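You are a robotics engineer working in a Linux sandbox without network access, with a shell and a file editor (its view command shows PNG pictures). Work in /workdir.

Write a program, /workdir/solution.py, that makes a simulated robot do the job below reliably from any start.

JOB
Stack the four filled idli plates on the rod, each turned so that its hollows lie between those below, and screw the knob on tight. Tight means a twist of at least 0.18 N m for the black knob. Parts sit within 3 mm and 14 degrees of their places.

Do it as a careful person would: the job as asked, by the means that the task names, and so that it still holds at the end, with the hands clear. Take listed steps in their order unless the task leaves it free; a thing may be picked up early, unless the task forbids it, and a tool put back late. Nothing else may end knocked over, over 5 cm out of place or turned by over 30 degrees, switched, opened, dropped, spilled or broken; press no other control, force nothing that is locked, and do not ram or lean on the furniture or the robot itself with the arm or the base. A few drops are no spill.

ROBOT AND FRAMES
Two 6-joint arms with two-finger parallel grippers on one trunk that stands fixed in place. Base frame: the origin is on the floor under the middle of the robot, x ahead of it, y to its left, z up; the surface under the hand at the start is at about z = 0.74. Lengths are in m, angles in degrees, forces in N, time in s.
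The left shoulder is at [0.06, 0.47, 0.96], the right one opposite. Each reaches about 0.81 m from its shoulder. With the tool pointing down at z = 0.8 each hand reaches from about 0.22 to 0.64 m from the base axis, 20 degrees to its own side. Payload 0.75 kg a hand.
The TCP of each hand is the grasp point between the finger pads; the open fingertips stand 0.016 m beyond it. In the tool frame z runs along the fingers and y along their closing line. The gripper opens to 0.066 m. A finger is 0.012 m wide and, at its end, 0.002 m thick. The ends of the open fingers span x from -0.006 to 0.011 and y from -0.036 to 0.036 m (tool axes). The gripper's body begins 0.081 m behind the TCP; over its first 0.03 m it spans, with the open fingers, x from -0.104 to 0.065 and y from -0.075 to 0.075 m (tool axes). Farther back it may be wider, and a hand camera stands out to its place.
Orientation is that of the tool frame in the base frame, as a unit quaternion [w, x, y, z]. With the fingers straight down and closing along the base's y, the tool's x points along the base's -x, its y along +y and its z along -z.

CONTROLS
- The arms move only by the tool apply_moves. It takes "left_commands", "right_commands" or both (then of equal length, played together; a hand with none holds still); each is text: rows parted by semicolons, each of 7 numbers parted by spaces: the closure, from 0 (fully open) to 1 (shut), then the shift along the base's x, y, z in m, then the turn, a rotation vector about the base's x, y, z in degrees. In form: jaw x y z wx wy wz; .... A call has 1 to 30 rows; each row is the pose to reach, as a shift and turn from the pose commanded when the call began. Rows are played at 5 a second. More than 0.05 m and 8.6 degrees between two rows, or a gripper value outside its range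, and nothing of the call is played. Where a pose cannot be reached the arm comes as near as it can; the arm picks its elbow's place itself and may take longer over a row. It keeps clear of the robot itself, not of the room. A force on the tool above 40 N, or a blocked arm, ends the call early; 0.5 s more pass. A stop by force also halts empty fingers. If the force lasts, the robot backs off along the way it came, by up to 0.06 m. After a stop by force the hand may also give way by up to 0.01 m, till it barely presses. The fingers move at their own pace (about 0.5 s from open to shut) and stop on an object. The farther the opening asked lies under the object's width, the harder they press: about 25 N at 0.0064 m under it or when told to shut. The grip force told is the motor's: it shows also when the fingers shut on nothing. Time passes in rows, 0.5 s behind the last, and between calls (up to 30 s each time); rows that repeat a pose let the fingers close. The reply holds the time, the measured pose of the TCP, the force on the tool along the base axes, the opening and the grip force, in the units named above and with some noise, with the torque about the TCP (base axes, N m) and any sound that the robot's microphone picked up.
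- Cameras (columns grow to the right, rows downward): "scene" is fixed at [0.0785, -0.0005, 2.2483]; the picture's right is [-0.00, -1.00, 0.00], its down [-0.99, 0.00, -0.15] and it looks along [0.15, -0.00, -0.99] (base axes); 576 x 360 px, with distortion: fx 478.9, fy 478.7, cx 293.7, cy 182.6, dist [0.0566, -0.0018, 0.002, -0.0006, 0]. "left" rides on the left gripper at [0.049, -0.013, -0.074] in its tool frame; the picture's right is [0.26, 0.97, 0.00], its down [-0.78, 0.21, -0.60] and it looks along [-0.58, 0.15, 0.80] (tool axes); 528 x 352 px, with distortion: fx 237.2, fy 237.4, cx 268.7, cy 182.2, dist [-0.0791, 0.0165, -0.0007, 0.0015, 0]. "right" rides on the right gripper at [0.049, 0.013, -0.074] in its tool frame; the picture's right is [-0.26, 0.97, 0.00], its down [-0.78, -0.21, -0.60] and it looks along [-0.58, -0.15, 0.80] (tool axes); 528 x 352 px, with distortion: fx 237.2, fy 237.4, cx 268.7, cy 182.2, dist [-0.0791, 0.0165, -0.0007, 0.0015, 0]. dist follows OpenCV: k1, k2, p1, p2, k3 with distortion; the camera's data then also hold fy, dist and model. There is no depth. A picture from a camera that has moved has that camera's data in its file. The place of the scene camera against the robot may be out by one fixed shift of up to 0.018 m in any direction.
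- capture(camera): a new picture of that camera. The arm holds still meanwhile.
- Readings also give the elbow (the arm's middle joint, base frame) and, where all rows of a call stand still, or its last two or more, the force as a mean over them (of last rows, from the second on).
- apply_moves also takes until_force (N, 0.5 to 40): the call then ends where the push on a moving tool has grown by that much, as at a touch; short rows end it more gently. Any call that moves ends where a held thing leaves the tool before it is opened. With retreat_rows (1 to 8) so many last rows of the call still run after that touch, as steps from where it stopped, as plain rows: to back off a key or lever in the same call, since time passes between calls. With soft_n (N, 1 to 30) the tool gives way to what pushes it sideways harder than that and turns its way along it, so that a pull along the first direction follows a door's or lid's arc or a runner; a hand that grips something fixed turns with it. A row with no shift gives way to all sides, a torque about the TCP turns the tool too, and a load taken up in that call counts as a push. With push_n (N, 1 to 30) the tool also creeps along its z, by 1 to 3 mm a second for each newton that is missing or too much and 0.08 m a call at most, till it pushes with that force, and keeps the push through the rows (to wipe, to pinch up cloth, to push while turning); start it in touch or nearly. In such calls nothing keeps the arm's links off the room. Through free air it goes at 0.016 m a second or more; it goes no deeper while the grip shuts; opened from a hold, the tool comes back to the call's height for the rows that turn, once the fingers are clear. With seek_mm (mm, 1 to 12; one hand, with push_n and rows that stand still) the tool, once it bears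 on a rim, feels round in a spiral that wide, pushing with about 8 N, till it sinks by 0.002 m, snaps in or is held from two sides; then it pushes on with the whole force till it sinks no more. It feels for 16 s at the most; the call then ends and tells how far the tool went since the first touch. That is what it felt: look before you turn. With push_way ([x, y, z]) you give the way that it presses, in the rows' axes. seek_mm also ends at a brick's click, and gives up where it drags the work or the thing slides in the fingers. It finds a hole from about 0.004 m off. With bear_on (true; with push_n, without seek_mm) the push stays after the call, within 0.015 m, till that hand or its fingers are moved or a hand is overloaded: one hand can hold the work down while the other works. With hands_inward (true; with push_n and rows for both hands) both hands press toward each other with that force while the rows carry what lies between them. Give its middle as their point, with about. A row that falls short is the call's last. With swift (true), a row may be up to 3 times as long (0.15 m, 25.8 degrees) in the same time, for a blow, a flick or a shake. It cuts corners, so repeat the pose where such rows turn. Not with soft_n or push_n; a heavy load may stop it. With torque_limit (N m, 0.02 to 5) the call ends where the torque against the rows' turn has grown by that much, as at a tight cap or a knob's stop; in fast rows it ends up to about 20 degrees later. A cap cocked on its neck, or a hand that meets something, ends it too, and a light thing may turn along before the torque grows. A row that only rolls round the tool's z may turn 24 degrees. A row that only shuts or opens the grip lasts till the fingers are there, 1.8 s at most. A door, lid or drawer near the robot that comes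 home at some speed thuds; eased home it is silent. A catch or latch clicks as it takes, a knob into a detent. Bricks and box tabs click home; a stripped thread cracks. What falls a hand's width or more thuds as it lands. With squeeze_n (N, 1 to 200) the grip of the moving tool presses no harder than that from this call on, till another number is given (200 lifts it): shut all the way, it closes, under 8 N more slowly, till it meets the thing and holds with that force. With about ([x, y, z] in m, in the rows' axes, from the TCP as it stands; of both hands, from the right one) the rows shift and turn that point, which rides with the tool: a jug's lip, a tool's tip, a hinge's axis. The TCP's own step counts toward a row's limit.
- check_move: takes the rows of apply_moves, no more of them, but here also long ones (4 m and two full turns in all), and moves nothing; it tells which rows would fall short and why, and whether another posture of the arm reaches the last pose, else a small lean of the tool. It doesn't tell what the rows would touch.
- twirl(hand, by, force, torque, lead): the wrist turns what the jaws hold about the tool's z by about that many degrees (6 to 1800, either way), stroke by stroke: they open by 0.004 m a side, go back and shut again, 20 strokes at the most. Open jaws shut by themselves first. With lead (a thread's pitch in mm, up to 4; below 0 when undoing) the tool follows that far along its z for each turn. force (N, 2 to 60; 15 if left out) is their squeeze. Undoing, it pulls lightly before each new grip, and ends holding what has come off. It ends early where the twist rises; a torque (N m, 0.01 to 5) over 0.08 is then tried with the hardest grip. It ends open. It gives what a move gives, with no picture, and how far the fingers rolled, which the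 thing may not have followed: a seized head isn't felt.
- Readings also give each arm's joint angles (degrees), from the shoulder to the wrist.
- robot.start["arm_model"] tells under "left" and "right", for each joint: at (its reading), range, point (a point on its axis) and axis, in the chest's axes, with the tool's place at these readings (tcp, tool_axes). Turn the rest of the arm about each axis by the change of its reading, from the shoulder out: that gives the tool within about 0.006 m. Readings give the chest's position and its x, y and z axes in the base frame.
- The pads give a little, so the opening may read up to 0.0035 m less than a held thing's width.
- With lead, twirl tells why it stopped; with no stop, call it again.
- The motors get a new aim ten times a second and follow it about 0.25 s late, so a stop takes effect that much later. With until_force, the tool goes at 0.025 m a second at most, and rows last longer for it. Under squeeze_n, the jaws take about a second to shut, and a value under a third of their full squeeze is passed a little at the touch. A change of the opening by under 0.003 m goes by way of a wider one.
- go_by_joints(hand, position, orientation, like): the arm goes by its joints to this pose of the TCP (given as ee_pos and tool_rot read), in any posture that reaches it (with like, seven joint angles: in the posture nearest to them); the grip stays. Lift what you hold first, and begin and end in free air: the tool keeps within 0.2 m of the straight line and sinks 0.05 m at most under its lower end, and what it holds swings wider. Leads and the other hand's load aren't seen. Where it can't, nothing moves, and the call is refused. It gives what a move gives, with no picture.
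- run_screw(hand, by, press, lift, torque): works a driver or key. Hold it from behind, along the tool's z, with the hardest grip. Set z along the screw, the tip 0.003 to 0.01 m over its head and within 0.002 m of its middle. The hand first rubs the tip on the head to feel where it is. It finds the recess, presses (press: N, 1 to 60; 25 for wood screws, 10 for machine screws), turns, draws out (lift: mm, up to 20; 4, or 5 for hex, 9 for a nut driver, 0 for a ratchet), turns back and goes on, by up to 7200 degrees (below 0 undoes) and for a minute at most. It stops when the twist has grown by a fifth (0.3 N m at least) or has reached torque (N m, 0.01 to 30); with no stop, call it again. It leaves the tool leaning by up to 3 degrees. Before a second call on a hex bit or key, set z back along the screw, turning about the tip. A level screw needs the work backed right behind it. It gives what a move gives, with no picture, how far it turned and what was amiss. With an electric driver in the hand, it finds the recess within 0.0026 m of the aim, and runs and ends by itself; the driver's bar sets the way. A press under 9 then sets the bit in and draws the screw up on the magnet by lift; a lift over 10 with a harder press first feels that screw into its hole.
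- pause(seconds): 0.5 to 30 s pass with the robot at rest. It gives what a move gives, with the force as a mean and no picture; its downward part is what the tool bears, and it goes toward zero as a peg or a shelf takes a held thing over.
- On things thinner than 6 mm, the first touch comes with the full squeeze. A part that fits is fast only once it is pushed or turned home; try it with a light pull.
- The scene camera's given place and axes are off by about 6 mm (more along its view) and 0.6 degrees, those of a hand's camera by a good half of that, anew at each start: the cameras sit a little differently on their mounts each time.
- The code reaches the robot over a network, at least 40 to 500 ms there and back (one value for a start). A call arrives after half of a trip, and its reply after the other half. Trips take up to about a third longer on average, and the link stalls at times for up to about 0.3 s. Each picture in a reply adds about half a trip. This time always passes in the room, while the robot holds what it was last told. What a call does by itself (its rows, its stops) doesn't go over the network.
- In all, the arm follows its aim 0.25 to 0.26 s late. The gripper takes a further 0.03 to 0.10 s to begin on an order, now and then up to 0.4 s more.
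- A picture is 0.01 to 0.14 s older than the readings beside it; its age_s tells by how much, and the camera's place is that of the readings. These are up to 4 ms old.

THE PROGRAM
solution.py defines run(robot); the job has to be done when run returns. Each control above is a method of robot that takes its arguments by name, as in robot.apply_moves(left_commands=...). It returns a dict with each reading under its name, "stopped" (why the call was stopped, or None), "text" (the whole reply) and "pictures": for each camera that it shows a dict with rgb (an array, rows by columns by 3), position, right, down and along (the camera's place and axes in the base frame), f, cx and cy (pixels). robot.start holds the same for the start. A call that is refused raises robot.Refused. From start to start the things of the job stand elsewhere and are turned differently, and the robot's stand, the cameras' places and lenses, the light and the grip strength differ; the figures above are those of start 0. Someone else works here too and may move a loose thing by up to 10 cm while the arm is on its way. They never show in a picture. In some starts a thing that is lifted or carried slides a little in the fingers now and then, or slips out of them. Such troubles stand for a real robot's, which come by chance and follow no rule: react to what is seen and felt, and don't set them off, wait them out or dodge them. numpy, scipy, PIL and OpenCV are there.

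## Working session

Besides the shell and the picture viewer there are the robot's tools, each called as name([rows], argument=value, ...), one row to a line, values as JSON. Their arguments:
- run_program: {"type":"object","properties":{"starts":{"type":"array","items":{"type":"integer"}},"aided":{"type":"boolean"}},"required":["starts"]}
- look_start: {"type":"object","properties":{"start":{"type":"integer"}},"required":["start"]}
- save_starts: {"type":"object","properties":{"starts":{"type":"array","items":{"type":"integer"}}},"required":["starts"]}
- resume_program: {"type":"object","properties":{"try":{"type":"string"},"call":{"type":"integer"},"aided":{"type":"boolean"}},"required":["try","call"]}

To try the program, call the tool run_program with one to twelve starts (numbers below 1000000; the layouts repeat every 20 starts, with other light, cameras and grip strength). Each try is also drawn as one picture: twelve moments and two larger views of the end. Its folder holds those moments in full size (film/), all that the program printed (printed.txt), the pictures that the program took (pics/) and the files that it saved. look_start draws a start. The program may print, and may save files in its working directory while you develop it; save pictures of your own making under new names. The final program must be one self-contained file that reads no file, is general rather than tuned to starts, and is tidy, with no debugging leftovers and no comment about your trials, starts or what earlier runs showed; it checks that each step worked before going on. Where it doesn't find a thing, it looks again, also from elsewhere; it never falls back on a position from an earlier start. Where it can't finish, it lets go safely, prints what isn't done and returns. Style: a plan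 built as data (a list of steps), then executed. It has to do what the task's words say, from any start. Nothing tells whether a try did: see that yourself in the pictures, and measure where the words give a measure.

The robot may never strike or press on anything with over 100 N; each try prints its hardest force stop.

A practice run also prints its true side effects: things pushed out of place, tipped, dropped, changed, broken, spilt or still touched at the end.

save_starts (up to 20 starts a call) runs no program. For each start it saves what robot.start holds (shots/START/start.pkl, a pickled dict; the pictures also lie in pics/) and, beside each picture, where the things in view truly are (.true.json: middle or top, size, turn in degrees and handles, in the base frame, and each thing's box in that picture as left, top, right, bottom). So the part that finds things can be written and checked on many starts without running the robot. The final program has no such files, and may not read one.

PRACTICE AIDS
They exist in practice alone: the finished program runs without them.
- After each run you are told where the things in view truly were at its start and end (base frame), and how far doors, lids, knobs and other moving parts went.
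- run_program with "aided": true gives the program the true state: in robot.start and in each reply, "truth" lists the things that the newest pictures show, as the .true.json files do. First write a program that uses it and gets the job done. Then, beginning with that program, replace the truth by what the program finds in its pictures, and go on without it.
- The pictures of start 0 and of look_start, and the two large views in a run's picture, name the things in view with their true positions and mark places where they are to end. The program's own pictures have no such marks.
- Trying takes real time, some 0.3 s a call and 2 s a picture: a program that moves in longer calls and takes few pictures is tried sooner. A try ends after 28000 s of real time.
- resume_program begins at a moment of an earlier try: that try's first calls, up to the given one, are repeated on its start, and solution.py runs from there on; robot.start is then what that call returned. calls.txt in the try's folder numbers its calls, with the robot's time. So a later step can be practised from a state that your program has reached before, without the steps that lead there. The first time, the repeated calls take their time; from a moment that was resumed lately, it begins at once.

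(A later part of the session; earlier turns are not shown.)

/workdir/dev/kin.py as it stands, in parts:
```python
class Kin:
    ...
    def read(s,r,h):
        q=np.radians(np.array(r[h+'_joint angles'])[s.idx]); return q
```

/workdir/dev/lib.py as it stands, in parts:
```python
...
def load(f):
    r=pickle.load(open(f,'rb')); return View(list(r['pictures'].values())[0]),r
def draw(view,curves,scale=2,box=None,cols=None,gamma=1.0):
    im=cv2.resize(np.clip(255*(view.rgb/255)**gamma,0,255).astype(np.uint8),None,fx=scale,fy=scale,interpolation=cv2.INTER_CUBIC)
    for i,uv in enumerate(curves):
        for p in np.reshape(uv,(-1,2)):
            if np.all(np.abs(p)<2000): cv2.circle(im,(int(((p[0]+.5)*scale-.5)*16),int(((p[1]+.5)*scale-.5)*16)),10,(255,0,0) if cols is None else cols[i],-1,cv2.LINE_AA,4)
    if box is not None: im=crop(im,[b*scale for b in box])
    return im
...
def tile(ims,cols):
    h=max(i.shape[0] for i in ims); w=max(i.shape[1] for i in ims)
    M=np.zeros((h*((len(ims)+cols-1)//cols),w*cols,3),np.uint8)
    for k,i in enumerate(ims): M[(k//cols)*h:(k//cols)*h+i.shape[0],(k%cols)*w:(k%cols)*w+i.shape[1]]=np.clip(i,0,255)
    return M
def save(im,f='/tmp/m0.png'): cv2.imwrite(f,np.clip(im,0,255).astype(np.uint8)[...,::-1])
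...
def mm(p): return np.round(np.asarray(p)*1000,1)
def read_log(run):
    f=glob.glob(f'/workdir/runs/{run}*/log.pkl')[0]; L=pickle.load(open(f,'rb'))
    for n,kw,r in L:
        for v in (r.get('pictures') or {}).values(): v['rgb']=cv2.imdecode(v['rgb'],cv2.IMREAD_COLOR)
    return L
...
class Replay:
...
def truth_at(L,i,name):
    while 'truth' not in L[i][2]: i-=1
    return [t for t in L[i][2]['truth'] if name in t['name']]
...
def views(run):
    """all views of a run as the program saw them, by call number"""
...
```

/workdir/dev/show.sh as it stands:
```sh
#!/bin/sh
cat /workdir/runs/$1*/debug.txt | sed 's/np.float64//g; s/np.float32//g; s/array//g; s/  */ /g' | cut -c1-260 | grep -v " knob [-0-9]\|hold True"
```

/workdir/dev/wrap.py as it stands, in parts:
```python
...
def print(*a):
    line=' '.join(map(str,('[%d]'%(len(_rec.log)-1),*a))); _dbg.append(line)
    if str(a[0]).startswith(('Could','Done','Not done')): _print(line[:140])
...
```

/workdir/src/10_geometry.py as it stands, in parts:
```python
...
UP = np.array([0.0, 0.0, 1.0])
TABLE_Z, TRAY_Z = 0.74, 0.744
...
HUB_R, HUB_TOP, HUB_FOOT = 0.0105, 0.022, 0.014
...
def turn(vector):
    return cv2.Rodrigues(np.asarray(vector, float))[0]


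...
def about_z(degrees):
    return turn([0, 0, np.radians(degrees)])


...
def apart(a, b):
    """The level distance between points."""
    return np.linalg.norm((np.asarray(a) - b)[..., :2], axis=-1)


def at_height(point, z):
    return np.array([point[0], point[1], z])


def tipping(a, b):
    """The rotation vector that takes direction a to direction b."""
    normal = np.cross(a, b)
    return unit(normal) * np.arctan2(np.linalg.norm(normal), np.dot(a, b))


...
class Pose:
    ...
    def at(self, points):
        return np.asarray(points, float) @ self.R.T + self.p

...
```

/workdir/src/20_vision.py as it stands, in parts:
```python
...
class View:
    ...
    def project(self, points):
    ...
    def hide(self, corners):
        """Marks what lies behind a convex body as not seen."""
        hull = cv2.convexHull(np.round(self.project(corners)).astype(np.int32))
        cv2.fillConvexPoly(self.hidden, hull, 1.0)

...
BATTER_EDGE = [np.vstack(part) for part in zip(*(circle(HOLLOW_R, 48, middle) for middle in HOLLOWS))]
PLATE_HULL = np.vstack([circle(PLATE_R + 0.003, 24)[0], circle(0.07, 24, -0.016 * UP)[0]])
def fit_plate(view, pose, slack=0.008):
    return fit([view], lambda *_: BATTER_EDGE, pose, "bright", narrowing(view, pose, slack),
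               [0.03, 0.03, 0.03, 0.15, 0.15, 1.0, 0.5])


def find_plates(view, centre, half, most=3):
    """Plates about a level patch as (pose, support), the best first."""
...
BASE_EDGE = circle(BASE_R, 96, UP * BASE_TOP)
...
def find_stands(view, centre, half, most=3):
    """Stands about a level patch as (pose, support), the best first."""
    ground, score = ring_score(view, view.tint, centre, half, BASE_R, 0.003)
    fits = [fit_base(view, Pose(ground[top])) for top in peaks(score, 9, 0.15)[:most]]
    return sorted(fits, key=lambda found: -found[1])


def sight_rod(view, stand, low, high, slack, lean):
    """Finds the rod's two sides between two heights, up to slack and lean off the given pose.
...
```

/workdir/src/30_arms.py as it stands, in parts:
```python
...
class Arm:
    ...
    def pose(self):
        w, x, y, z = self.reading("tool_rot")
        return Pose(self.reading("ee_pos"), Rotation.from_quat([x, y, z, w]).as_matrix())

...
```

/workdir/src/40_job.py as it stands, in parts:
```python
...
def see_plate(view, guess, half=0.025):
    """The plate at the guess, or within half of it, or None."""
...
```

```bash
cd /workdir; cat > /tmp/a.py <<'E'
exec(open('/workdir/dev/lib.py').read())
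np.set_printoptions(precision=3,suppress=True,linewidth=200)
L,V,job=views('030_start30')
for t in L[0][2]['truth']: print({k:v for k,v in t.items() if k!='box'})
S=pickle.load(open('/workdir/runs/030_start30/states.pkl','rb'))
for k,(n,st) in S.items():
    j=st['job']; print(k,n,j['stand'] and j['stand'][1],j['berth'],[p[1] for p in j['plates']])
for i in list(range(36,66))+list(range(410,441)):
    r=L[i][2]
    print(i,L[i][0],L[i][1].get('camera'),r.get('left_ee_pos'),r.get('left_joint angles'),r.get('left_wrist_force'),[(t['centre'],t['tilt'],t['yaw']) for t in r.get('truth',[]) if 'rod' in t['name']])
ims=[draw(V[i],[],1) for i in (11,13 if 13 in V else 14,17,33)]
print([(i,v.camera) for i,v in V.items()][:30])
save(tile(ims,2))
E
python3 /tmp/a.py
```

```text
{'name': 'idli stand rod', 'centre': [0.45, 0.048, 0.835], 'size': [0.116, 0.116, 0.19], 'yaw': -83.0, 'tilt': 0, 'foot_top_z': [0.74, 0.93]}
{'name': 'idli plate', 'centre': [0.377, 0.444, 0.762], 'size': [0.164, 0.164, 0.036], 'yaw': 103.0, 'tilt': 0, 'foot_top_z': [0.744, 0.78]}
{'name': 'idli plate', 'centre': [0.388, 0.244, 0.762], 'size': [0.164, 0.164, 0.036], 'yaw': 125.0, 'tilt': 0, 'foot_top_z': [0.744, 0.78]}
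{'name': 'idli plate', 'centre': [0.46, -0.154, 0.762], 'size': [0.164, 0.164, 0.036], 'yaw': 140.0, 'tilt': 0, 'foot_top_z': [0.744, 0.78]}
{'name': 'idli plate', 'centre': [0.414, -0.348, 0.762], 'size': [0.164, 0.164, 0.036], 'yaw': 98.0, 'tilt': 0, 'foot_top_z': [0.744, 0.78]}
{'name': 'black knob', 'centre': [0.367, -0.234, 0.76], 'size': [0.032, 0.032, 0.033], 'yaw': 77.0, 'tilt': 0, 'foot_top_z': [0.744, 0.777]}
{'name': 'long brown tray', 'centre': [0.437, -0.251, 0.746], 'size': [0.39, 0.2, 0.013], 'yaw': -103.0, 'tilt': 0, 'foot_top_z': [0.74, 0.753]}
{'name': 'long green tray', 'centre': [0.382, 0.344, 0.746], 'size': [0.39, 0.2, 0.013], 'yaw': -87.0, 'tilt': 0, 'foot_top_z': [0.74, 0.753]}
check the hand cameras 0 None None []
find the stand and the plates 8 None None []
find the knob 9 [0.431 0.079 0.74 ] None [array([ 0.394, -0.318,  0.758]), array([0.369, 0.275, 0.758]), array([0.359, 0.474, 0.758]), array([ 0.441, -0.123,  0.758])]
find the knob' 62 [0.372 0.07  0.74 ] [0.375 0.075 0.74 ] [array([ 0.394, -0.318,  0.758]), array([0.369, 0.275, 0.758]), array([0.359, 0.474, 0.758]), array([ 0.441, -0.123,  0.758])]
bring the stand within reach 66 [0.372 0.07  0.74 ] [0.375 0.075 0.74 ] [array([ 0.394, -0.318,  0.758]), array([0.369, 0.275, 0.758]), array([0.359, 0.474, 0.758]), array([ 0.441, -0.123,  0.758])]
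stack plate 1 66 [0.372 0.07  0.74 ] [0.372 0.07  0.74 ] [array([ 0.394, -0.318,  0.758]), array([0.369, 0.275, 0.758]), array([0.359, 0.474, 0.758]), array([ 0.441, -0.123,  0.758])]
stack plate 2 134 [0.409 0.032 0.74 ] [0.372 0.07  0.74 ] [array([0.359, 0.474, 0.758]), array([ 0.441, -0.123,  0.758]), array([ 0.394, -0.318,  0.758])]
stack plate 3 206 [0.407 0.032 0.74 ] [0.372 0.07  0.74 ] [array([ 0.441, -0.123,  0.758]), array([ 0.394, -0.318,  0.758])]
stack plate 4 268 [0.388 0.044 0.74 ] [0.372 0.07  0.74 ] [array([ 0.394, -0.318,  0.758])]
set the knob on the rod 323 [0.387 0.042 0.74 ] [0.372 0.07  0.74 ] []
screw the knob tight 395 [0.389 0.036 0.74 ] [0.372 0.07  0.74 ] []
end 447 [0.394 0.038 0.74 ] [0.372 0.07  0.74 ] []
36 capture left None None None [([0.45, 0.048, 0.835], 0, -83.0)]
37 apply_moves None [0.6117, 0.6162, 0.8792] [-15.0, 51.8, 0.0, 42.0, 0.3, 86.6, -15.4] [-21.7, -5.4, -1.7] [([0.45, 0.048, 0.835], 0, -83.0)]
38 capture left None None None [([0.45, 0.048, 0.835], 0, -83.0)]
39 apply_moves None [0.4803, 0.2918, 0.9983] [23.0, 19.9, 0.0, 74.6, 0.1, 85.7, -9.1] [15.2, -6.0, 2.2] [([0.45, 0.048, 0.835], 0, -83.0)]
40 apply_moves None [0.1255, 0.2517, 1.0335] [73.6, -25.4, 0.0, 119.8, -0.3, 84.5, -0.9] [3.6, -8.5, 4.8] [([0.45, 0.048, 0.835], 0, -83.0)]
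41 capture scene None None None [([0.45, 0.048, 0.835], 0, -83.0)]
42 apply_moves None [0.3443, 0.1729, 0.9947] [44.3, 0.3, 0.0, 104.2, 4.9, 58.3, -15.3] [-7.8, 6.0, -2.5] [([0.45, 0.048, 0.835], 0, -83.0)]
43 capture left None None None [([0.45, 0.048, 0.835], 0, -83.0)]
44 apply_moves None [0.4027, 0.102, 0.9222] [47.6, 14.0, 0.0, 105.8, -3.1, 26.1, 3.0] [2.7, 0.1, 5.3] [([0.45, 0.048, 0.835], 0, -83.0)]
45 capture left None None None [([0.45, 0.048, 0.835], 0, -83.0)]
46 capture left None None None [([0.45, 0.048, 0.835], 0, -83.0)]
47 apply_moves None [0.4189, 0.0774, 0.8984] [48.3, 21.0, 0.0, 100.1, -4.7, 24.9, 4.8] [-7.9, 7.5, 2.2] [([0.45, 0.048, 0.835], 0, -83.0)]
48 apply_moves None [0.4194, 0.0752, 0.9] [48.3, 21.1, 0.0, 99.7, -4.0, 24.9, 4.3] [-6.7, 7.4, 0.2] [([0.45, 0.048, 0.835], 0, -83.0)]
49 capture left None None None [([0.45, 0.048, 0.835], 0, -83.0)]
50 apply_moves None [0.4491, 0.0443, 0.9015] [48.2, 28.0, 0.0, 87.9, -3.7, 29.6, 4.1] [-9.0, 9.1, -0.7] [([0.45, 0.048, 0.835], 0, -83.0)]
51 apply_moves None [0.4501, 0.0445, 0.9016] [48.2, 28.1, 0.0, 87.7, -4.0, 29.6, 3.9] [-5.6, 5.6, 1.1] [([0.45, 0.047, 0.835], 0, -83.0)]
52 apply_moves None [0.4499, 0.0449, 0.9072] [48.2, 28.1, 0.0, 85.9, -3.5, 32.9, 3.4] [-0.2, 0.4, -9.6] [([0.447, 0.047, 0.84], 2, -83.0)]
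53 apply_moves None [0.4513, 0.0439, 0.922] [48.0, 26.7, 0.0, 85.9, -3.2, 32.8, 3.0] [5.2, -5.2, -8.3] [([0.45, 0.045, 0.855], 1, -84.0)]
54 apply_moves None [0.3956, 0.0402, 0.9238] [54.1, 20.8, 0.0, 95.3, -11.2, 29.7, 15.2] [10.0, -12.4, -4.2] [([0.394, 0.041, 0.857], 1, -84.0)]
55 apply_moves None [0.3933, 0.0412, 0.921] [54.2, 20.7, 0.0, 95.9, -11.3, 29.3, 15.4] [6.9, -7.6, -1.2] [([0.392, 0.042, 0.854], 1, -84.0)]
56 apply_moves None [0.391, 0.0418, 0.9173] [54.2, 20.7, 0.0, 96.7, -11.1, 28.4, 15.2] [0.2, 0.5, -2.5] [([0.39, 0.043, 0.85], 1, -84.0)]
57 apply_moves None [0.3921, 0.0417, 0.9073] [54.2, 21.5, 0.0, 98.0, -12.7, 25.7, 16.8] [1.8, -1.9, 2.9] [([0.392, 0.042, 0.84], 2, -84.0)]
58 apply_moves None [0.3924, 0.0418, 0.9066] [54.2, 21.6, 0.0, 98.1, -13.0, 25.4, 17.2] [1.9, -0.4, 3.5] [([0.392, 0.039, 0.835], 0, -84.0)]
59 apply_moves None [0.3846, 0.047, 0.9269] [54.5, 18.4, 0.0, 98.7, -11.8, 28.2, 15.9] [6.6, -8.3, -4.5] [([0.392, 0.039, 0.835], 0, -84.0)]
60 apply_moves None [0.362, 0.0695, 0.977] [55.5, 9.1, 0.0, 101.9, -11.2, 34.3, 15.7] [7.0, -10.3, -1.1] [([0.392, 0.039, 0.835], 0, -84.0)]
61 apply_moves None [0.1192, 0.2478, 1.0317] [74.7, -25.1, 0.0, 120.0, 0.3, 83.9, 0.1] [3.1, -9.0, 2.5] [([0.392, 0.039, 0.835], 0, -84.0)]
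62 capture scene None None None [([0.392, 0.039, 0.835], 0, -84.0)]
63 apply_moves None [0.1189, 0.249, 1.0312] [74.8, -25.2, 0.0, 120.2, 0.4, 84.0, 0.1] [3.1, -6.6, 0.5] [([0.392, 0.039, 0.835], 0, -84.0)]
64 capture right None None None [([0.392, 0.039, 0.835], 0, -84.0)]
65 apply_moves None [0.1187, 0.2497, 1.0312] [74.8, -25.3, 0.0, 120.3, 0.4, 84.0, 0.1] [1.5, -6.0, 0.2] [([0.392, 0.039, 0.835], 0, -84.0)]
410 apply_moves None [0.3943, 0.0354, 0.9537] [53.1, 43.8, 0.0, 42.8, -1.9, 94.0, 0.2] [8.5, -12.8, 3.2] [([0.392, 0.035, 0.835], 0, -83.0)]
411 apply_moves None [0.3928, 0.0367, 0.9463] [53.1, 43.7, 0.0, 44.3, -1.8, 93.1, 0.3] [11.1, -14.9, 3.2] [([0.392, 0.035, 0.835], 0, -83.0)]
412 apply_moves None [0.3925, 0.0365, 0.9477] [53.1, 43.7, 0.0, 44.1, -1.5, 93.4, 0.2] [-1.6, -0.4, -3.6] [([0.392, 0.035, 0.835], 0, -83.0)]
413 apply_moves None [0.3929, 0.0368, 0.9481] [53.1, 43.7, 0.0, 44.0, -1.6, 93.4, 0.2] [1.8, -1.2, -3.3] [([0.392, 0.035, 0.835], 0, -83.0)]
414 capture left None None None [([0.392, 0.035, 0.835], 0, -83.0)]
415 apply_moves None [0.392, 0.0378, 0.944] [53.1, 43.6, 0.0, 45.0, -1.7, 92.8, 0.2] [15.3, -19.5, 3.3] [([0.392, 0.035, 0.835], 0, -83.0)]
416 apply_moves None [0.3919, 0.0378, 0.9432] [53.1, 43.3, 0.0, 45.8, -1.7, 92.1, 0.2] [15.0, -20.3, 3.3] [([0.392, 0.035, 0.835], 0, -83.0)]
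417 apply_moves None [0.3917, 0.0381, 0.9437] [53.1, 43.1, 0.0, 46.0, -1.7, 91.9, 143.5] [2.7, -3.5, -2.2] [([0.392, 0.035, 0.835], 0, -83.0)]
418 apply_moves None [0.393, 0.0383, 0.9445] [53.0, 43.0, 0.0, 45.9, -1.7, 91.9, 144.0] [1.7, -1.2, -0.3] [([0.391, 0.035, 0.835], 0, -83.0)]
419 apply_moves None [0.3915, 0.0366, 0.9447] [53.3, 42.9, 0.0, 46.1, -1.9, 91.6, -143.6] [4.7, -6.9, -0.8] [([0.391, 0.035, 0.835], 0, -83.0)]
420 apply_moves None [0.3914, 0.0368, 0.9476] [53.2, 42.9, 0.0, 45.6, -1.9, 92.2, -143.7] [-4.6, 6.1, -4.8] [([0.391, 0.035, 0.835], 0, -83.0)]
421 apply_moves None [0.3913, 0.0375, 0.9458] [53.2, 42.8, 0.0, 46.1, -1.8, 91.9, 143.5] [-4.4, 5.8, -5.7] [([0.391, 0.035, 0.835], 0, -83.0)]
422 apply_moves None [0.3928, 0.0381, 0.9466] [53.0, 42.7, 0.0, 46.1, -1.7, 91.7, 144.0] [-5.1, 8.0, -2.8] [([0.391, 0.036, 0.835], 0, -83.0)]
423 apply_moves None [0.3912, 0.0376, 0.946] [53.2, 42.5, 0.0, 46.6, -1.8, 91.6, -143.0] [-2.7, 3.8, 0.4] [([0.39, 0.037, 0.835], 0, -90.0)]
424 apply_moves None [0.3919, 0.0375, 0.9464] [53.2, 42.5, 0.0, 46.6, -1.9, 91.3, -143.5] [7.3, -8.8, 1.8] [([0.39, 0.037, 0.835], 0, -90.0)]
425 apply_moves None [0.3924, 0.0374, 0.9471] [53.1, 42.4, 0.0, 46.5, -1.7, 91.3, 143.4] [2.2, -2.2, -1.3] [([0.39, 0.037, 0.835], 0, -90.0)]
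426 apply_moves None [0.3923, 0.0372, 0.9472] [53.1, 42.4, 0.0, 46.5, -1.7, 91.3, 144.0] [-1.5, 2.1, -0.4] [([0.39, 0.037, 0.835], 0, -90.0)]
427 apply_moves None [0.3916, 0.0377, 0.9464] [53.2, 42.5, 0.0, 46.5, -1.8, 91.5, -143.1] [-8.8, 10.9, -3.5] [([0.389, 0.037, 0.835], 0, -128.0)]
428 apply_moves None [0.392, 0.0375, 0.9472] [53.1, 42.5, 0.0, 46.4, -1.8, 91.5, -143.8] [-5.9, 7.6, -3.9] [([0.389, 0.037, 0.835], 0, -128.0)]
429 apply_moves None [0.3916, 0.0374, 0.9458] [53.1, 42.4, 0.0, 46.8, -1.6, 91.2, 143.8] [-5.2, 6.9, -5.3] [([0.389, 0.037, 0.835], 0, -128.0)]
430 apply_moves None [0.3914, 0.0373, 0.946] [53.1, 42.4, 0.0, 46.8, -1.6, 91.2, 144.0] [-2.6, 2.0, 0.0] [([0.389, 0.037, 0.835], 0, -128.0)]
431 apply_moves None [0.3916, 0.0381, 0.9449] [53.1, 42.4, 0.0, 47.0, -1.8, 91.1, -143.2] [-0.3, -1.8, -0.9] [([0.389, 0.037, 0.835], 0, -142.0)]
432 apply_moves None [0.3919, 0.0376, 0.9464] [53.1, 42.4, 0.0, 46.7, -1.8, 91.2, -143.9] [2.5, -3.9, -0.2] [([0.389, 0.037, 0.835], 0, -142.0)]
433 apply_moves None [0.3914, 0.0377, 0.9429] [53.1, 42.3, 0.0, 47.5, -1.6, 90.6, 143.8] [-1.4, 0.6, -3.5] [([0.389, 0.037, 0.835], 0, -142.0)]
434 apply_moves None [0.3912, 0.038, 0.9434] [53.1, 42.2, 0.0, 47.6, -1.6, 90.6, 144.0] [11.9, -16.2, 4.7] [([0.389, 0.037, 0.835], 0, -142.0)]
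435 apply_moves None [0.3911, 0.0376, 0.9431] [53.2, 42.5, 0.0, 47.1, -1.7, 91.0, -143.3] [3.5, -3.8, -0.3] [([0.389, 0.037, 0.835], 0, 118.0)]
436 apply_moves None [0.3921, 0.037, 0.9432] [53.2, 42.5, 0.0, 47.1, -1.8, 90.7, -143.7] [-0.8, 0.9, -2.2] [([0.389, 0.037, 0.835], 0, 118.0)]
437 apply_moves None [0.3916, 0.0379, 0.9644] [53.1, 42.8, 0.0, 42.5, -1.8, 95.2, -143.8] [-12.2, 17.8, -5.9] [([0.389, 0.037, 0.835], 0, 118.0)]
438 apply_moves None [0.3917, 0.0377, 0.9645] [53.1, 42.9, 0.0, 42.4, -1.8, 95.3, -143.8] [-12.1, 15.9, -4.7] [([0.389, 0.037, 0.835], 0, 118.0)]
439 apply_moves None [0.3925, 0.0367, 0.9917] [53.1, 45.1, 0.0, 33.1, -1.8, 102.4, -143.9] [-13.5, 17.7, -6.7] [([0.389, 0.037, 0.835], 0, 118.0)]
440 apply_moves None [0.3925, 0.0366, 0.992] [53.1, 45.1, 0.0, 32.9, -1.8, 102.4, -143.9] [-11.8, 17.2, -5.0] [([0.389, 0.037, 0.835], 0, 118.0)]
[(3, 'left'), (7, 'right'), (9, 'scene'), (11, 'right'), (14, 'left'), (17, 'right'), (20, 'left'), (23, 'right'), (25, 'right'), (27, 'right'), (30, 'left'), (33, 'right'), (36, 'left'), (38, 'left'), (41, 'scene'), (43, 'left'), (45, 'left'), (46, 'left'), (49, 'left'), (62, 'scene'), (64, 'right'), (66, 'right'), (69, 'left'), (71, 'left'), (75, 'left'), (77, 'left'), (79, 'left'), (81, 'left'), (83, 'left'), (85, 'left')]
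```

```bash
cd /workdir; cat > /tmp/a.py <<'E'
exec(open('/workdir/dev/lib.py').read())
np.set_printoptions(precision=1,suppress=True,linewidth=200)
for st in (20,21,23,24,27,28,29,30,31,32,33):
    run=f'030_start{st}'
    L,V,job=views(run)
    S=pickle.load(open(f'/workdir/runs/{run}/states.pkl','rb'))
    plates=[p[1] for p in S['find the knob'][1]['job']['plates']]
    T=[np.array(t['centre']) for t in L[0][2]['truth'] if 'plate' in t['name']]
    print(st,'scene off',[mm(p-min(T,key=lambda t:apart(t,p)))[:2] for p in plates])
    for k in range(1,5):
        n=S[f'stack plate {k}'][0]
        i=min(j for j in V if j>n); v=V[i]
        T=[np.array(t['centre']) for t in truth_at(L,i,'plate')]
        f=find_plates(v,at_height(v.pose.p+[0.08,0,0],TRAY_Z+HUB_FOOT),0.1,3)
        if not f: continue
        p,s=min([x for x in f if x[1]>0.6] or f,key=lambda x:apart(x[0].p,v.pose.p))
        t=min(T,key=lambda t:apart(t,p.p))
        lev=v.tool.p+turn(tipping(p.axis,UP))@(p.p-v.tool.p)
        print('   ',v.camera,round(s,2),'raw',mm(p.p-t+[0,0,.004]),'tilt',round(p.tilt,1),'levelled',mm(lev-t+[0,0,.004]))
E
python3 /tmp/a.py
```

```text
20 scene off [array([-25.1,  -4. ]), array([-25.6,  -3.8]), array([-22.8,  -4.5]), array([-22.1,  -4.6])]
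    left 1.0 raw [-1.  -5.5  3.4] tilt 2.4 levelled [-2.4  0.1  1.3]
    left 0.98 raw [ 2.1 -2.   3.5] tilt 1.6 levelled [-1.5  0.4  1.9]
    right 0.98 raw [ 7.9 -4.9 -2.6] tilt 3.7 levelled [ 1.5  1.2 -3.7]
    right 0.97 raw [  5.1 -10.7  -1.4] tilt 3.8 levelled [ 1.1 -1.  -2.1]
21 scene off [array([-8.2,  2.2]), array([-10.8,   0.6]), array([-8.2,  2.1]), array([-11.6,   1.8])]
    left 0.99 raw [-0.5 -2.2  1.8] tilt 0.6 levelled [-1.9 -1.7  1.2]
    left 0.98 raw [0.6 1.  2.3] tilt 0.7 levelled [-1.2  0.5  1.6]
    right 0.99 raw [-6.9 -3.8 -1.1] tilt 3.4 levelled [ 0.6 -6.2  0.8]
    right 0.98 raw [-9.   3.2 -0.9] tilt 3.4 levelled [-1.9 -2.8  0.9]
23 scene off [array([12.7, -4.7]), array([11.6, -6.1]), array([13.4, -5.5]), array([10.6, -5.2])]
    left 1.0 raw [ 2.3 -0.2  0.7] tilt 1.6 levelled [-0.8 -2.5  0. ]
    left 1.0 raw [1.7 4.7 1.6] tilt 1.8 levelled [-0.5  0.6  0.5]
    right 1.0 raw [-8.4 -7.6 -0.3] tilt 4.5 levelled [  1.9 -10.    1. ]
    right 0.97 raw [-11.3  -0.4  -0.7] tilt 4.5 levelled [-1.3 -6.9  0.3]
24 scene off [array([-13.8,  -9.1]), array([-12.5,  -8.4]), array([-9.6, -8.6]), array([-8.4, -8.6])]
    left 0.99 raw [ 1.6  5.5 -0.5] tilt 2.6 levelled [-0.6 -0.2 -0.5]
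    left 0.99 raw [-1.1  6.4 -0.2] tilt 2.6 levelled [-0.1 -0.3 -0.4]
    right 0.99 raw [-8.5 -5.1  0. ] tilt 3.3 levelled [-1.5 -8.4  1.5]
    right 0.98 raw [-8.8  3.2 -0.7] tilt 3.3 levelled [-2.9 -3.7  0.6]
27 scene off [array([ 9. , -2.6]), array([ 7.6, -2.5]), array([ 4.3, -1. ]), array([ 5.3, -2.5])]
    left 1.0 raw [-1.5 10.8 -0.5] tilt 2.3 levelled [-0.6  5.2  0.4]
    left 0.98 raw [-7.   4.   0.7] tilt 3.0 levelled [-1.4 -1.4  1.7]
    right 1.0 raw [-1.4  7.9  4.5] tilt 2.3 levelled [-1.3  2.5  2.7]
    right 0.99 raw [0.9 5.9 3.4] tilt 2.2 levelled [-1.3  0.6  2.2]
28 scene off [array([  0.9, -14.2]), array([  1.4, -15.3]), array([  0.5, -15. ]), array([  1.1, -14.2])]
    left 1.0 raw [-9.  4. -1.] tilt 4.1 levelled [-0.3  8.7  0.7]
    left 1.0 raw [-10.5  -6.1  -1.4] tilt 4.4 levelled [-3.7  3.7  0.5]
    right 0.99 raw [ 2.1 -0.9  1.4] tilt 1.2 levelled [-0.8 -0.2  0.7]
    right 0.99 raw [ 1.8 -2.7  1.4] tilt 1.2 levelled [-1.1 -0.9  0.6]
29 scene off [array([  7.3, -10. ]), array([ 8.1, -9.9]), array([  3.9, -11.2]), array([  2.6, -11.3])]
    left 1.0 raw [0.2 4.3 0.3] tilt 0.5 levelled [1.4 3.8 0.6]
    left 1.0 raw [-2.6  3.4  0.3] tilt 0.5 levelled [-1.2  3.1  0.6]
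    right 0.99 raw [-2.8  0.3  1.5] tilt 2.3 levelled [ 0.8 -4.4  1.3]
    right 0.99 raw [-1.8  4.1  0.9] tilt 2.2 levelled [-0.5 -2.   0.8]
30 scene off [array([-20.3,  30. ]), array([-18.6,  30.6]), array([-17.6,  30.5]), array([-19.1,  30.6])]
    left 0.97 raw [-1.6  4.1 -0.7] tilt 1.5 levelled [-1.5  0.5  0.8]
    left 0.98 raw [-4.1  2.4 -0.8] tilt 1.5 levelled [-2.5 -1.1  0.6]
    right 0.98 raw [9.5 2.8 2.9] tilt 4.3 levelled [ 0.   7.  -1.4]
    right 0.98 raw [10.1 -3.3  3.8] tilt 4.4 levelled [ 1.   4.5 -1. ]
31 scene off [array([-17.1,  -3.4]), array([-15.4,   0.2]), array([-16. ,  -1.9]), array([-17.2,  -3.3])]
    left 0.98 raw [-8.5 -4.5  1.5] tilt 3.5 levelled [-1.8  1.1  2.5]
    left 0.99 raw [-5.2 -8.6  1.2] tilt 3.3 levelled [-1.2 -0.3  1.8]
    right 0.98 raw [-0.1 -3.8 -0. ] tilt 1.6 levelled [-0.8 -0.   0.2]
    right 0.98 raw [-1.7 -3.2 -0.2] tilt 1.6 levelled [-1.3  1.1 -0. ]
32 scene off [array([ 9.9, -2. ]), array([ 8. , -1.3]), array([12.5,  0. ]), array([13.8,  0.5])]
    left 1.0 raw [-0.1  5.8 -0.2] tilt 2.0 levelled [0.8 1.1 0.7]
    left 0.99 raw [-4.2  4.3 -0.1] tilt 1.8 levelled [-1.3  0.9  0.6]
    right 1.0 raw [-0.  -0.7 -1.2] tilt 0.4 levelled [-0.7 -0.  -1.2]
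    right 1.0 raw [ 0.5 -1.  -0.9] tilt 0.5 levelled [-0.4  0.1 -1. ]
33 scene off [array([15.2, -3.1]), array([17.7, -2.8]), array([10.1, -1.5]), array([11.7, -2.6])]
    left 1.0 raw [-6.2 -2.   0.3] tilt 2.4 levelled [-1.9  2.3  0.8]
    left 0.99 raw [-1.6 -9.1 -0.7] tilt 2.8 levelled [-1.  -2.   0.1]
    right 0.99 raw [5.8 0.  1.1] tilt 2.0 levelled [1.  0.7 0.6]
    right 1.0 raw [ 5.  -2.4  1.3] tilt 1.9 levelled [ 0.3 -0.2  0.8]
```

```bash
cd /workdir; dev/show.sh 030_start28 | grep -B8 -A12 "Could"; dev/show.sh 030_start31 | grep -B14 -A22 "Could"
```

```text
[13] == bring the stand within reach 27.2
[18] rod [ 0.53 -0.026 0.744] [0.3 0.9] 0.59
[21] rod [ 0.529 -0.026 0.744] [0.2 0.5] 0.58
[30] stand [ 0.5319 -0.0218 0.9068] [ 0.3703 -0.0468 0.9267] [-3.9, -6.3, -1.5] [([0.369, -0.052, 0.855], -67.0, 0)]
[32] set down [ 0.3704 -0.0474 0.9139] [0.0, 1.6, 2.3]
[32] stand [([0.369, -0.053, 0.842], -67.0, 0)]
[37] == stack plate 1 69.5
[59] ROD [-0.3 -0.6] 0.14
[59] Could not stack plate 1: the rod does not show under the plate.
[65] set down [0.4237 0.2011 0.7936] [-9.5, 2.0, 5.3]
[71] == stack plate 1 136.6
[101] ROD [-0.3 -0.3] 0.49
[101] local [ -1.9 27.8 -58.8] [4. 1.6] 11.7
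[103] ROD [0.1 0.1] 0.48
[103] local [ 2.6 25.6 -60.8] [3.3 1. ] 12.1
[103] fused [ -0.7 29.8 -67.5] [3.4 0.8]
[106] steer 188.0 [ 0.8 -0.6 187.3] [ 0.5 0.2 -0.3] [6.1, -14.2, -2.9]
[114] steer 172.0 [ -0.6 -1. 171.6] [-0.1 0.2 -0.4] [4.6, -11.4, -5.0]
[123] steer 172.0 [ 0. -1.1 172.8] [-0.4 -0.1 -0.1] [-1.2, 1.6, -0.2]
[125] steer 172.0 [ 0.2 -0.3 172.5] [-0.1 -0.2 0. ] [-4.2, 9.9, -1.9]
[127] steer 160.5 [ -0.9 0.4 160.8] [ 0.2 0.2 -0.6] [0.7, -2.7, 3.9]
--
[209] steer 83.9 [-0.2 0.3 84.8] [-0.7 0.1 -0.3] [2.1, -4.4, 3.8]
[211] steer 58.8 [ 0.7 2.3 54. ] [0.4 0.4 0.1] [1.3, -3.2, 2.7]
[213] steer 28.0 [-0.4 3.6 24.8] [ 0.5 0.1 -0.7] [4.4, -4.2, 3.1]
[215] steer 4.0 [-0.1 0.3 1.4] [ 0.2 -0.1 -0.1] [-0.1, -1.4, 2.7]
[217] steer -4.6 [-0.6 -0.9 -0.5] [-0.1 -0. -0.3] [0.7, -4.4, 11.8]
[221] SEAT [ 0.3737 -0.0526 0.817 ] 0.0 [([0.367, -0.054, 0.824], 123.0), ([0.367, -0.054, 0.788], 78.0), ([0.477, -0.231, 0.762], 151.0), ([0.471, -0.431, 0.762], 109.0)]
[221] == stack plate 3 317.9
[239] stopped: stopped in row 7 (right hand): the held thing left the tool; the commanded pose is now the measured one
[239] Could not stack plate 3: the right arm was stopped: stopped in row 7 (right hand): the held thing left the tool; the commanded pose is now the measured one.
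[244] == stack plate 3 352.7
[271] ROD [0. 0.3] 0.48
[271] local [ 15.2 3.2 -59.5] [-0.5 -0.3] 44.6
[273] ROD [-0.3 -0.5] 0.48
[273] local [ 15. 2.7 -58.8] [-0.6 -0.2] 44.6
[273] fused [ 15.4 3.1 -59.3] [-0.4 -0.1]
[278] steer 116.0 [ -1.5 2.3 115.4] [-0.1 0.4 -0.1] [-6.5, -7.2, -6.3]
[287] steer 93.0 [-0.8 2.4 91.7] [-0. 0. 0.] [1.1, 2.0, -6.3]
[296] steer 93.0 [ 0.5 -0.5 93.9] [ 0.1 -0.2 0.2] [0.2, 1.7, -8.3]
[298] steer 81.9 [-1.3 0.7 83.3] [ 2.7 -0.5 -2.8] [6.3, 7.6, 0.3]
[300] steer 71.3 [-1.1 1. 76.5] [ 2.1 -0.2 -6.8] [-6.7, -7.6, -2.7]
[302] steer 64.5 [-0.7 0.8 64.7] [0.5 0.4 0.1] [-8.3, -8.8, -3.3]
[304] steer 38.7 [-1.1 1.2 39.4] [ 0.1 -0.1 0.3] [4.6, 2.9, 2.7]
[306] steer 13.4 [-2. 2. 14.1] [-0. 0. 0.] [3.4, 2.2, 3.1]
[308] steer 4.0 [-2.7 2.3 1.6] [-0.2 0.1 0. ] [1.3, 1.2, 2.3]
[310] steer -4.4 [-1.3 1.7 0.2] [ 0.1 0.1 -0.4] [-8.5, -10.7, 9.0]
[314] SEAT [ 0.3608 -0.0565 0.8687] 0.0 [([0.365, -0.055, 0.824], 123.0), ([0.365, -0.055, 0.788], 78.0), ([0.365, -0.055, 0.86], 168.0), ([0.471, -0.431, 0.762], 109.0)]
[314] == stack plate 4 436.1
[331] stopped: stopped in row 14 (right hand): the held thing left the tool; the commanded pose is now the measured one
[331] Could not stack plate 4: the right arm was stopped: stopped in row 14 (right hand): the held thing left the tool; the commanded pose is now the measured one.
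[336] == stack plate 4 475.4
[366] ROD [-0.2 -0.7] 0.59
[366] local [ 13.3 -7.9 -56.6] [0.7 1.3] 44.2
[368] ROD [0.1 0.1] 0.56
[368] local [ 12.2 -7.6 -58.6] [0.7 1.1] 44.1
[368] fused [ 12.4 -7.9 -57.5] [0.5 1.4]
[375] steer 80.0 [ 0.5 1.9 80.5] [-0.1 -0. -0. ] [0.7, 1.0, -6.6]
[380] steer 57.0 [ 0.7 2.3 56.1] [-0.1 0.1 -0.1] [-5.6, -9.4, -5.0]
[389] steer 57.0 [ 0.2 0.4 57. ] [-0.2 0.1 -0. ] [5.2, 7.7, -2.7]
[391] steer 45.0 [-0.4 1.9 46.5] [ 0.8 -1.2 -0.9] [0.8, -0.3, -1.3]
[393] steer 34.5 [-0. 1.2 34.7] [ 1.7 -2. -8.8] [-6.3, -8.4, -2.4]
[395] steer 8.7 [-0.3 1.4 9.9] [ 1. 0.4 -0.6] [1.5, 1.0, 2.5]
[369] gap [-0.1 0.4 7.7] 0.64
[369] over [ 5.5 -5.4 -23.6] [-1. -0.9 0. ] 7.7 [([0.356, -0.051, 0.938], 175.0, 0)]
[373] gap [-0. 0.4 7.4] 0.51
[373] over [ -0.6 -0.8 -27.3] [-0. 0.1 0. ] 7.4 [([0.356, -0.051, 0.938], 175.0, 0)]
[375] gap [-0. 0.4 7.3] 0.49
[375] over [ 0. 1.1 -11.4] [-0. 0.1 -0.1] 7.3 [([0.356, -0.051, 0.938], 175.0, 0)]
[378] gap [-0.2 0.5 7.4] 0.55
[378] over [ 0. 0.4 -0.4] [-0.1 0.3 0.3] 7.4 [([0.356, -0.051, 0.938], 175.0, 0)]
[383] stroke 0.0287 [0.3, -0.56, 0.07] [-4.0, -4.0, 0.5] [ 0.359 -0.054 0.942] [([0.357, -0.052, 0.938], -113.0, 1)] [([0.356, -0.053, 0.836], -165.0, 1)]
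[387] stroke 0.0283 [0.01, -0.21, -0.01] [1.7, 2.4, 3.4] [ 0.3568 -0.0531 0.9387] [([0.355, -0.053, 0.936], -40.0, 0)] [([0.354, -0.053, 0.835], -167.0, 0)]
[391] stroke 0.0276 [-0.14, -0.21, 0.02] [4.5, 7.1, 7.0] [ 0.3566 -0.0529 0.9364] [([0.354, -0.053, 0.935], 32.0, 0)] [([0.354, -0.053, 0.835], -167.0, 0)]
[395] stroke 0.0276 [0.38, -0.25, 0.06] [-1.6, -0.5, -0.3] [ 0.3562 -0.0526 0.9349] [([0.354, -0.053, 0.934], 105.0, 0)] [([0.354, -0.053, 0.835], -167.0, 0)]
[399] stroke 0.0273 [-0.14, -0.24, 0.02] [4.6, 7.1, 4.6] [ 0.3561 -0.053 0.9329] [([0.354, -0.053, 0.933], 177.0, 0)] [([0.354, -0.053, 0.835], -167.0, 0)]
[406] gap [ 0.2 -0.1 1.6] 0.46
[406] Could not screw the knob tight: the knob does not show on the rod.
[408] == screw the knob tight 576.9
[411] gap [-0.4 0.4 1.8] 0.76
[411] over [ 19.9 0.4 -18.4] [-0.1 -1.7 -0.2] 1.8 [([0.354, -0.053, 0.933], 176.0, 0)]
[417] gap [-0.2 0.3 1.9] 0.54
[417] over [ 0.4 -0.2 -26.2] [-0.1 -0.1 0. ] 1.9 [([0.354, -0.053, 0.933], 176.0, 0)]
[421] gap [-0.3 0.4 1.6] 0.7
[421] over [-1.1 0.2 -8.6] [ 0.1 -0.3 0.1] 1.6 [([0.354, -0.053, 0.933], 176.0, 0)]
[429] gap [-0.3 0.5 1.8] 0.67
[429] over [-0.1 0.5 0.9] [ 0.1 -0.1 0.1] 1.8 [([0.354, -0.053, 0.933], 176.0, 0)]
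[434] stroke 0.0304 [-0.04, -0.13, 0.06] [4.8, 8.9, 0.5] [ 0.3541 -0.055 0.9411] [([0.352, -0.053, 0.933], -111.0, 1)] [([0.35, -0.053, 0.836], 169.0, 1)]
[438] stroke 0.0301 [-0.04, -0.41, 0.06] [4.8, 7.3, 0.3] [ 0.3552 -0.0541 0.9404] [([0.353, -0.056, 0.931], -38.0, 0)] [([0.352, -0.056, 0.835], 151.0, 0)]
[442] stopped: stopped in row 17 (right hand): the torque grew by the amount asked; the commanded pose is now the measured one
[442] stroke 0.0302 [-0.18, -0.09, -0.15] [-3.6, -3.9, -0.8] [ 0.3562 -0.0568 0.9404] [([0.355, -0.057, 0.931], 108.0, 0)] [([0.355, -0.056, 0.835], 137.0, 0)]
[448] gap [0.2 0.2 0.5] 0.55
[448] over [ 0.7 -3. -38.2] [-1.6 -2.9 0.6] 0.5 [([0.355, -0.056, 0.93], 108.0, 0)]
[451] gap [0.3 0.2 0.5] 0.69
[451] over [ -0.1 -0.3 -27. ] [-0.3 0.1 0.2] 0.5 [([0.355, -0.056, 0.93], 108.0, 0)]
[456] gap [0.4 0.3 0. ] 0.79
[456] over [ -1.3 -0.3 -10.3] [-0.2 -0.2 0. ] 0.0 [([0.355, -0.056, 0.93], 108.0, 0)]
[461] gap [ 0.4 0.3 -0.1] 0.8
[461] over [ 0.1 0.7 -0.3] [ 0. -0. 0.] -0.1 [([0.355, -0.056, 0.93], 108.0, 0)]
[466] tighten 10 0.1 0.0299 [1.1, 1.9, 15.7] 6.9 [ 0.3564 -0.0572 0.9401] [([0.355, -0.056, 0.93], 102.0, 0)] [([0.355, -0.056, 0.835], 136.0, 0)]
```

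```bash
cd /workdir; cat > /tmp/a.py <<'E'
exec(open('/workdir/dev/lib.py').read())
L,V,job=views('030_start28')
print([(i,v.camera) for i,v in V.items() if 50<i<105])
ims=[draw(V[i],[],1) for i in (59,101,103)]
L,V,job=views('030_start31')
ims+=[draw(V[i],[],1) for i in (375,406,411)]
save(tile(ims,2))
E
python3 /tmp/a.py
```

```text
[(51, 'left'), (53, 'left'), (55, 'left'), (57, 'left'), (59, 'right'), (71, 'scene'), (73, 'left'), (75, 'left'), (79, 'left'), (81, 'left'), (83, 'left'), (90, 'left'), (92, 'left'), (94, 'left'), (96, 'left'), (99, 'left'), (101, 'right'), (103, 'right')]
```

View /tmp/m0.png

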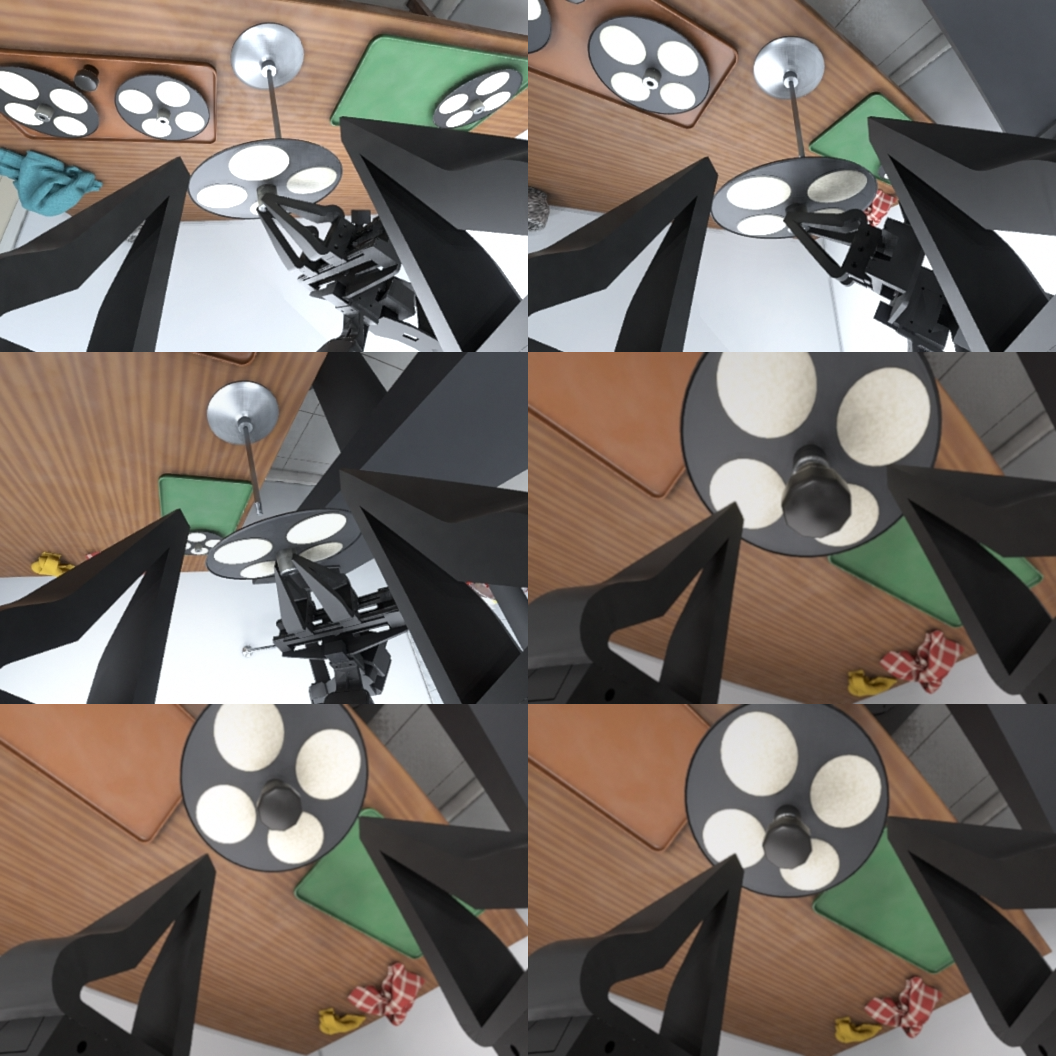

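```bash
cd /workdir; cat > /tmp/a.py <<'E'
exec(open('/workdir/dev/lib.py').read())
np.set_printoptions(precision=3,suppress=True,linewidth=200)
L,V,job=views('030_start28')
v=V[59]
T=truth_at(L,59,'plate'); print(T)
t=max(T,key=lambda t:t['centre'][2])
plate=see_plate(v,Pose(t['centre'],about_z(t['yaw'])),0.06); print(plate.p,plate.tilt)
v.hide(plate.at(PLATE_HULL))
r=truth_at(L,59,'rod')[0]['centre']; print(r)
f=find_stands(v,at_height(r,TABLE_Z),0.12); print([(p.p,round(p.tilt,1),s) for p,s in f])
st=f[0][0]
for lean in (4,6,8,10): print(lean,sight_rod(v,st,0.034,0.188,0.01,lean))
im=draw(v,[v.project(st.at(BASE_EDGE[0])),v.project(st.at(np.linspace(0,.19,20)[:,None]*UP))],2)
save(im)
E
python3 /tmp/a.py
```

```text
[{'name': 'idli plate', 'centre': [0.403, 0.393, 0.762], 'size': [0.164, 0.164, 0.036], 'yaw': 100.0, 'tilt': 0, 'foot_top_z': [0.744, 0.78]}, {'name': 'idli plate', 'centre': [0.365, -0.077, 0.976], 'size': [0.164, 0.164, 0.036], 'yaw': 106.0, 'tilt': 3, 'foot_top_z': [0.952, 1.0]}, {'name': 'idli plate', 'centre': [0.477, -0.231, 0.762], 'size': [0.164, 0.164, 0.036], 'yaw': 151.0, 'tilt': 0, 'foot_top_z': [0.744, 0.78]}, {'name': 'idli plate', 'centre': [0.471, -0.431, 0.762], 'size': [0.164, 0.164, 0.036], 'yaw': 109.0, 'tilt': 0, 'foot_top_z': [0.744, 0.78]}]
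[ 0.364 -0.075  0.976] 3.5404938929478877
[0.369, -0.055, 0.835]
[(array([ 0.368, -0.051,  0.747]), np.float64(0.6), np.float64(0.9895833333333334)), (array([ 0.471, -0.211,  0.745]), np.float64(0.2), np.float64(0.1875)), (array([0.331, 0.058, 0.733]), np.float64(0.2), np.float64(0.12790697674418605))]
4 (array([-0.279,  0.96 ,  0.   ]), array([-0.   , -0.001]), np.float32(0.48691767))
6 (array([-0.279,  0.96 ,  0.   ]), array([-0.   , -0.001]), np.float32(0.48683318))
8 (array([-0.279,  0.96 ,  0.   ]), array([-0.   , -0.001]), np.float32(0.48675627))
10 (array([-0.279,  0.96 ,  0.   ]), array([-0.   , -0.001]), np.float32(0.48690352))
```

```bash
cd /workdir; cat > /tmp/a.py <<'E'
exec(open('/workdir/dev/lib.py').read())
np.set_printoptions(precision=3,suppress=True,linewidth=200)
L=read_log('030_start28')
_true=lambda n:0
R=Replay(L,60)
_sr=sight_rod; _sp=see_plate; last={}
def sight_rod(view,stand,*a):
    r=_sr(view,stand,*a); last.update(view=view,stand=stand); print(R.i,stand.p,a,r); return r
def see_plate(view,guess,*a):
    r=_sp(view,guess,*a); last['plate']=r; print(R.i,'plate',guess.p,r and (r.p,r.tilt)); return r
try: run(R)
except EndOfLog as e: print(e)
v=last['view']
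im=draw(v,[v.project(last['stand'].at(BASE_EDGE[0])),v.project(last['plate'].at(BATTER_EDGE[0]))],2)
im[cv2.resize(v.hidden,None,fx=2,fy=2)>0.5,2]=255
save(im)
E
python3 /tmp/a.py | tail -12
```

```text
51 plate [0.421 0.2   0.767] (array([0.422, 0.2  , 0.766]), np.float64(4.151824820984297))
53 plate [0.423 0.2   0.804] (array([0.423, 0.2  , 0.804]), np.float64(4.1511015966292115))
  hold True [-0.  0.  0.] [ 0.  0. -0.] 0.02
55 plate [0.425 0.2   0.986] (array([0.425, 0.201, 0.987]), np.float64(3.9606516992636496))
  hold True [-0.5 -0.8 -0.3] [-0.6  0.1 -0.3] 0.02
57 plate [ 0.374 -0.068  0.985] (array([ 0.374, -0.069,  0.979]), np.float64(4.555592260946431))
  hold True [-0.1 -0.3  5.6] [ 1.2 -1.2  0.7] 0.02
59 plate [ 0.374 -0.07   0.979] (array([ 0.303, -0.041,  0.972]), np.float64(3.5835945996836363))
59 [ 0.368 -0.051  0.747] (0.034, 0.188, 0.01, 4) (array([-0.279,  0.96 ,  0.001]), array([-0.   , -0.001]), np.float32(0.13989669))
ROD [-0.3 -0.6] 0.14
Could not stack plate 1: the rod does not show under the plate.
call 61: wanted apply_moves
```

```bash
cd /workdir; cat >> /tmp/a.py <<'E'
v.hidden[:]=0
L2,V,job=views('030_start28'); v=V[59]
for yaw in (106,):
    g=Pose([0.374,-0.07,0.979],about_z(yaw))
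    for sl in (0.008,0.012,0.016,0.02): p,s=fit_plate(v,g,sl); print(sl,p.p,round(p.tilt,1),s)
    for rise in (0,-0.015,0.015): print(rise,[(p.p,round(p.tilt,1),round(p.yaw),round(s,2)) for p,s in find_plates(v,g.p+rise*UP,0.06,5)])
E
python3 /tmp/a.py | tail -8
```

```text
call 61: wanted apply_moves
0.008 [ 0.364 -0.075  0.976] 3.5 0.6979166666666666
0.012 [ 0.364 -0.075  0.976] 3.5 0.6927083333333334
0.016 [ 0.364 -0.075  0.976] 3.5 0.6979166666666666
0.02 [ 0.364 -0.075  0.976] 3.5 0.6875
0 [(array([ 0.303, -0.041,  0.972]), np.float64(3.6), 16, np.float64(0.71)), (array([ 0.331, -0.135,  0.975]), np.float64(3.7), 16, np.float64(0.64)), (array([ 0.515, -0.122,  0.961]), np.float64(15.6), 54, np.float64(0.21)), (array([0.482, 0.066, 0.972]), np.float64(4.3), 77, np.float64(0.17))]
-0.015 [(array([ 0.303, -0.041,  0.972]), np.float64(3.6), 16, np.float64(0.71)), (array([ 0.331, -0.135,  0.975]), np.float64(3.7), 16, np.float64(0.63)), (array([ 0.244, -0.108,  0.981]), np.float64(10.4), 11, np.float64(0.22))]
0.015 [(array([ 0.303, -0.041,  0.972]), np.float64(3.6), 15, np.float64(0.72)), (array([ 0.331, -0.135,  0.975]), np.float64(3.7), 16, np.float64(0.65)), (array([ 0.474, -0.125,  0.983]), np.float64(9.3), 57, np.float64(0.16))]
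```

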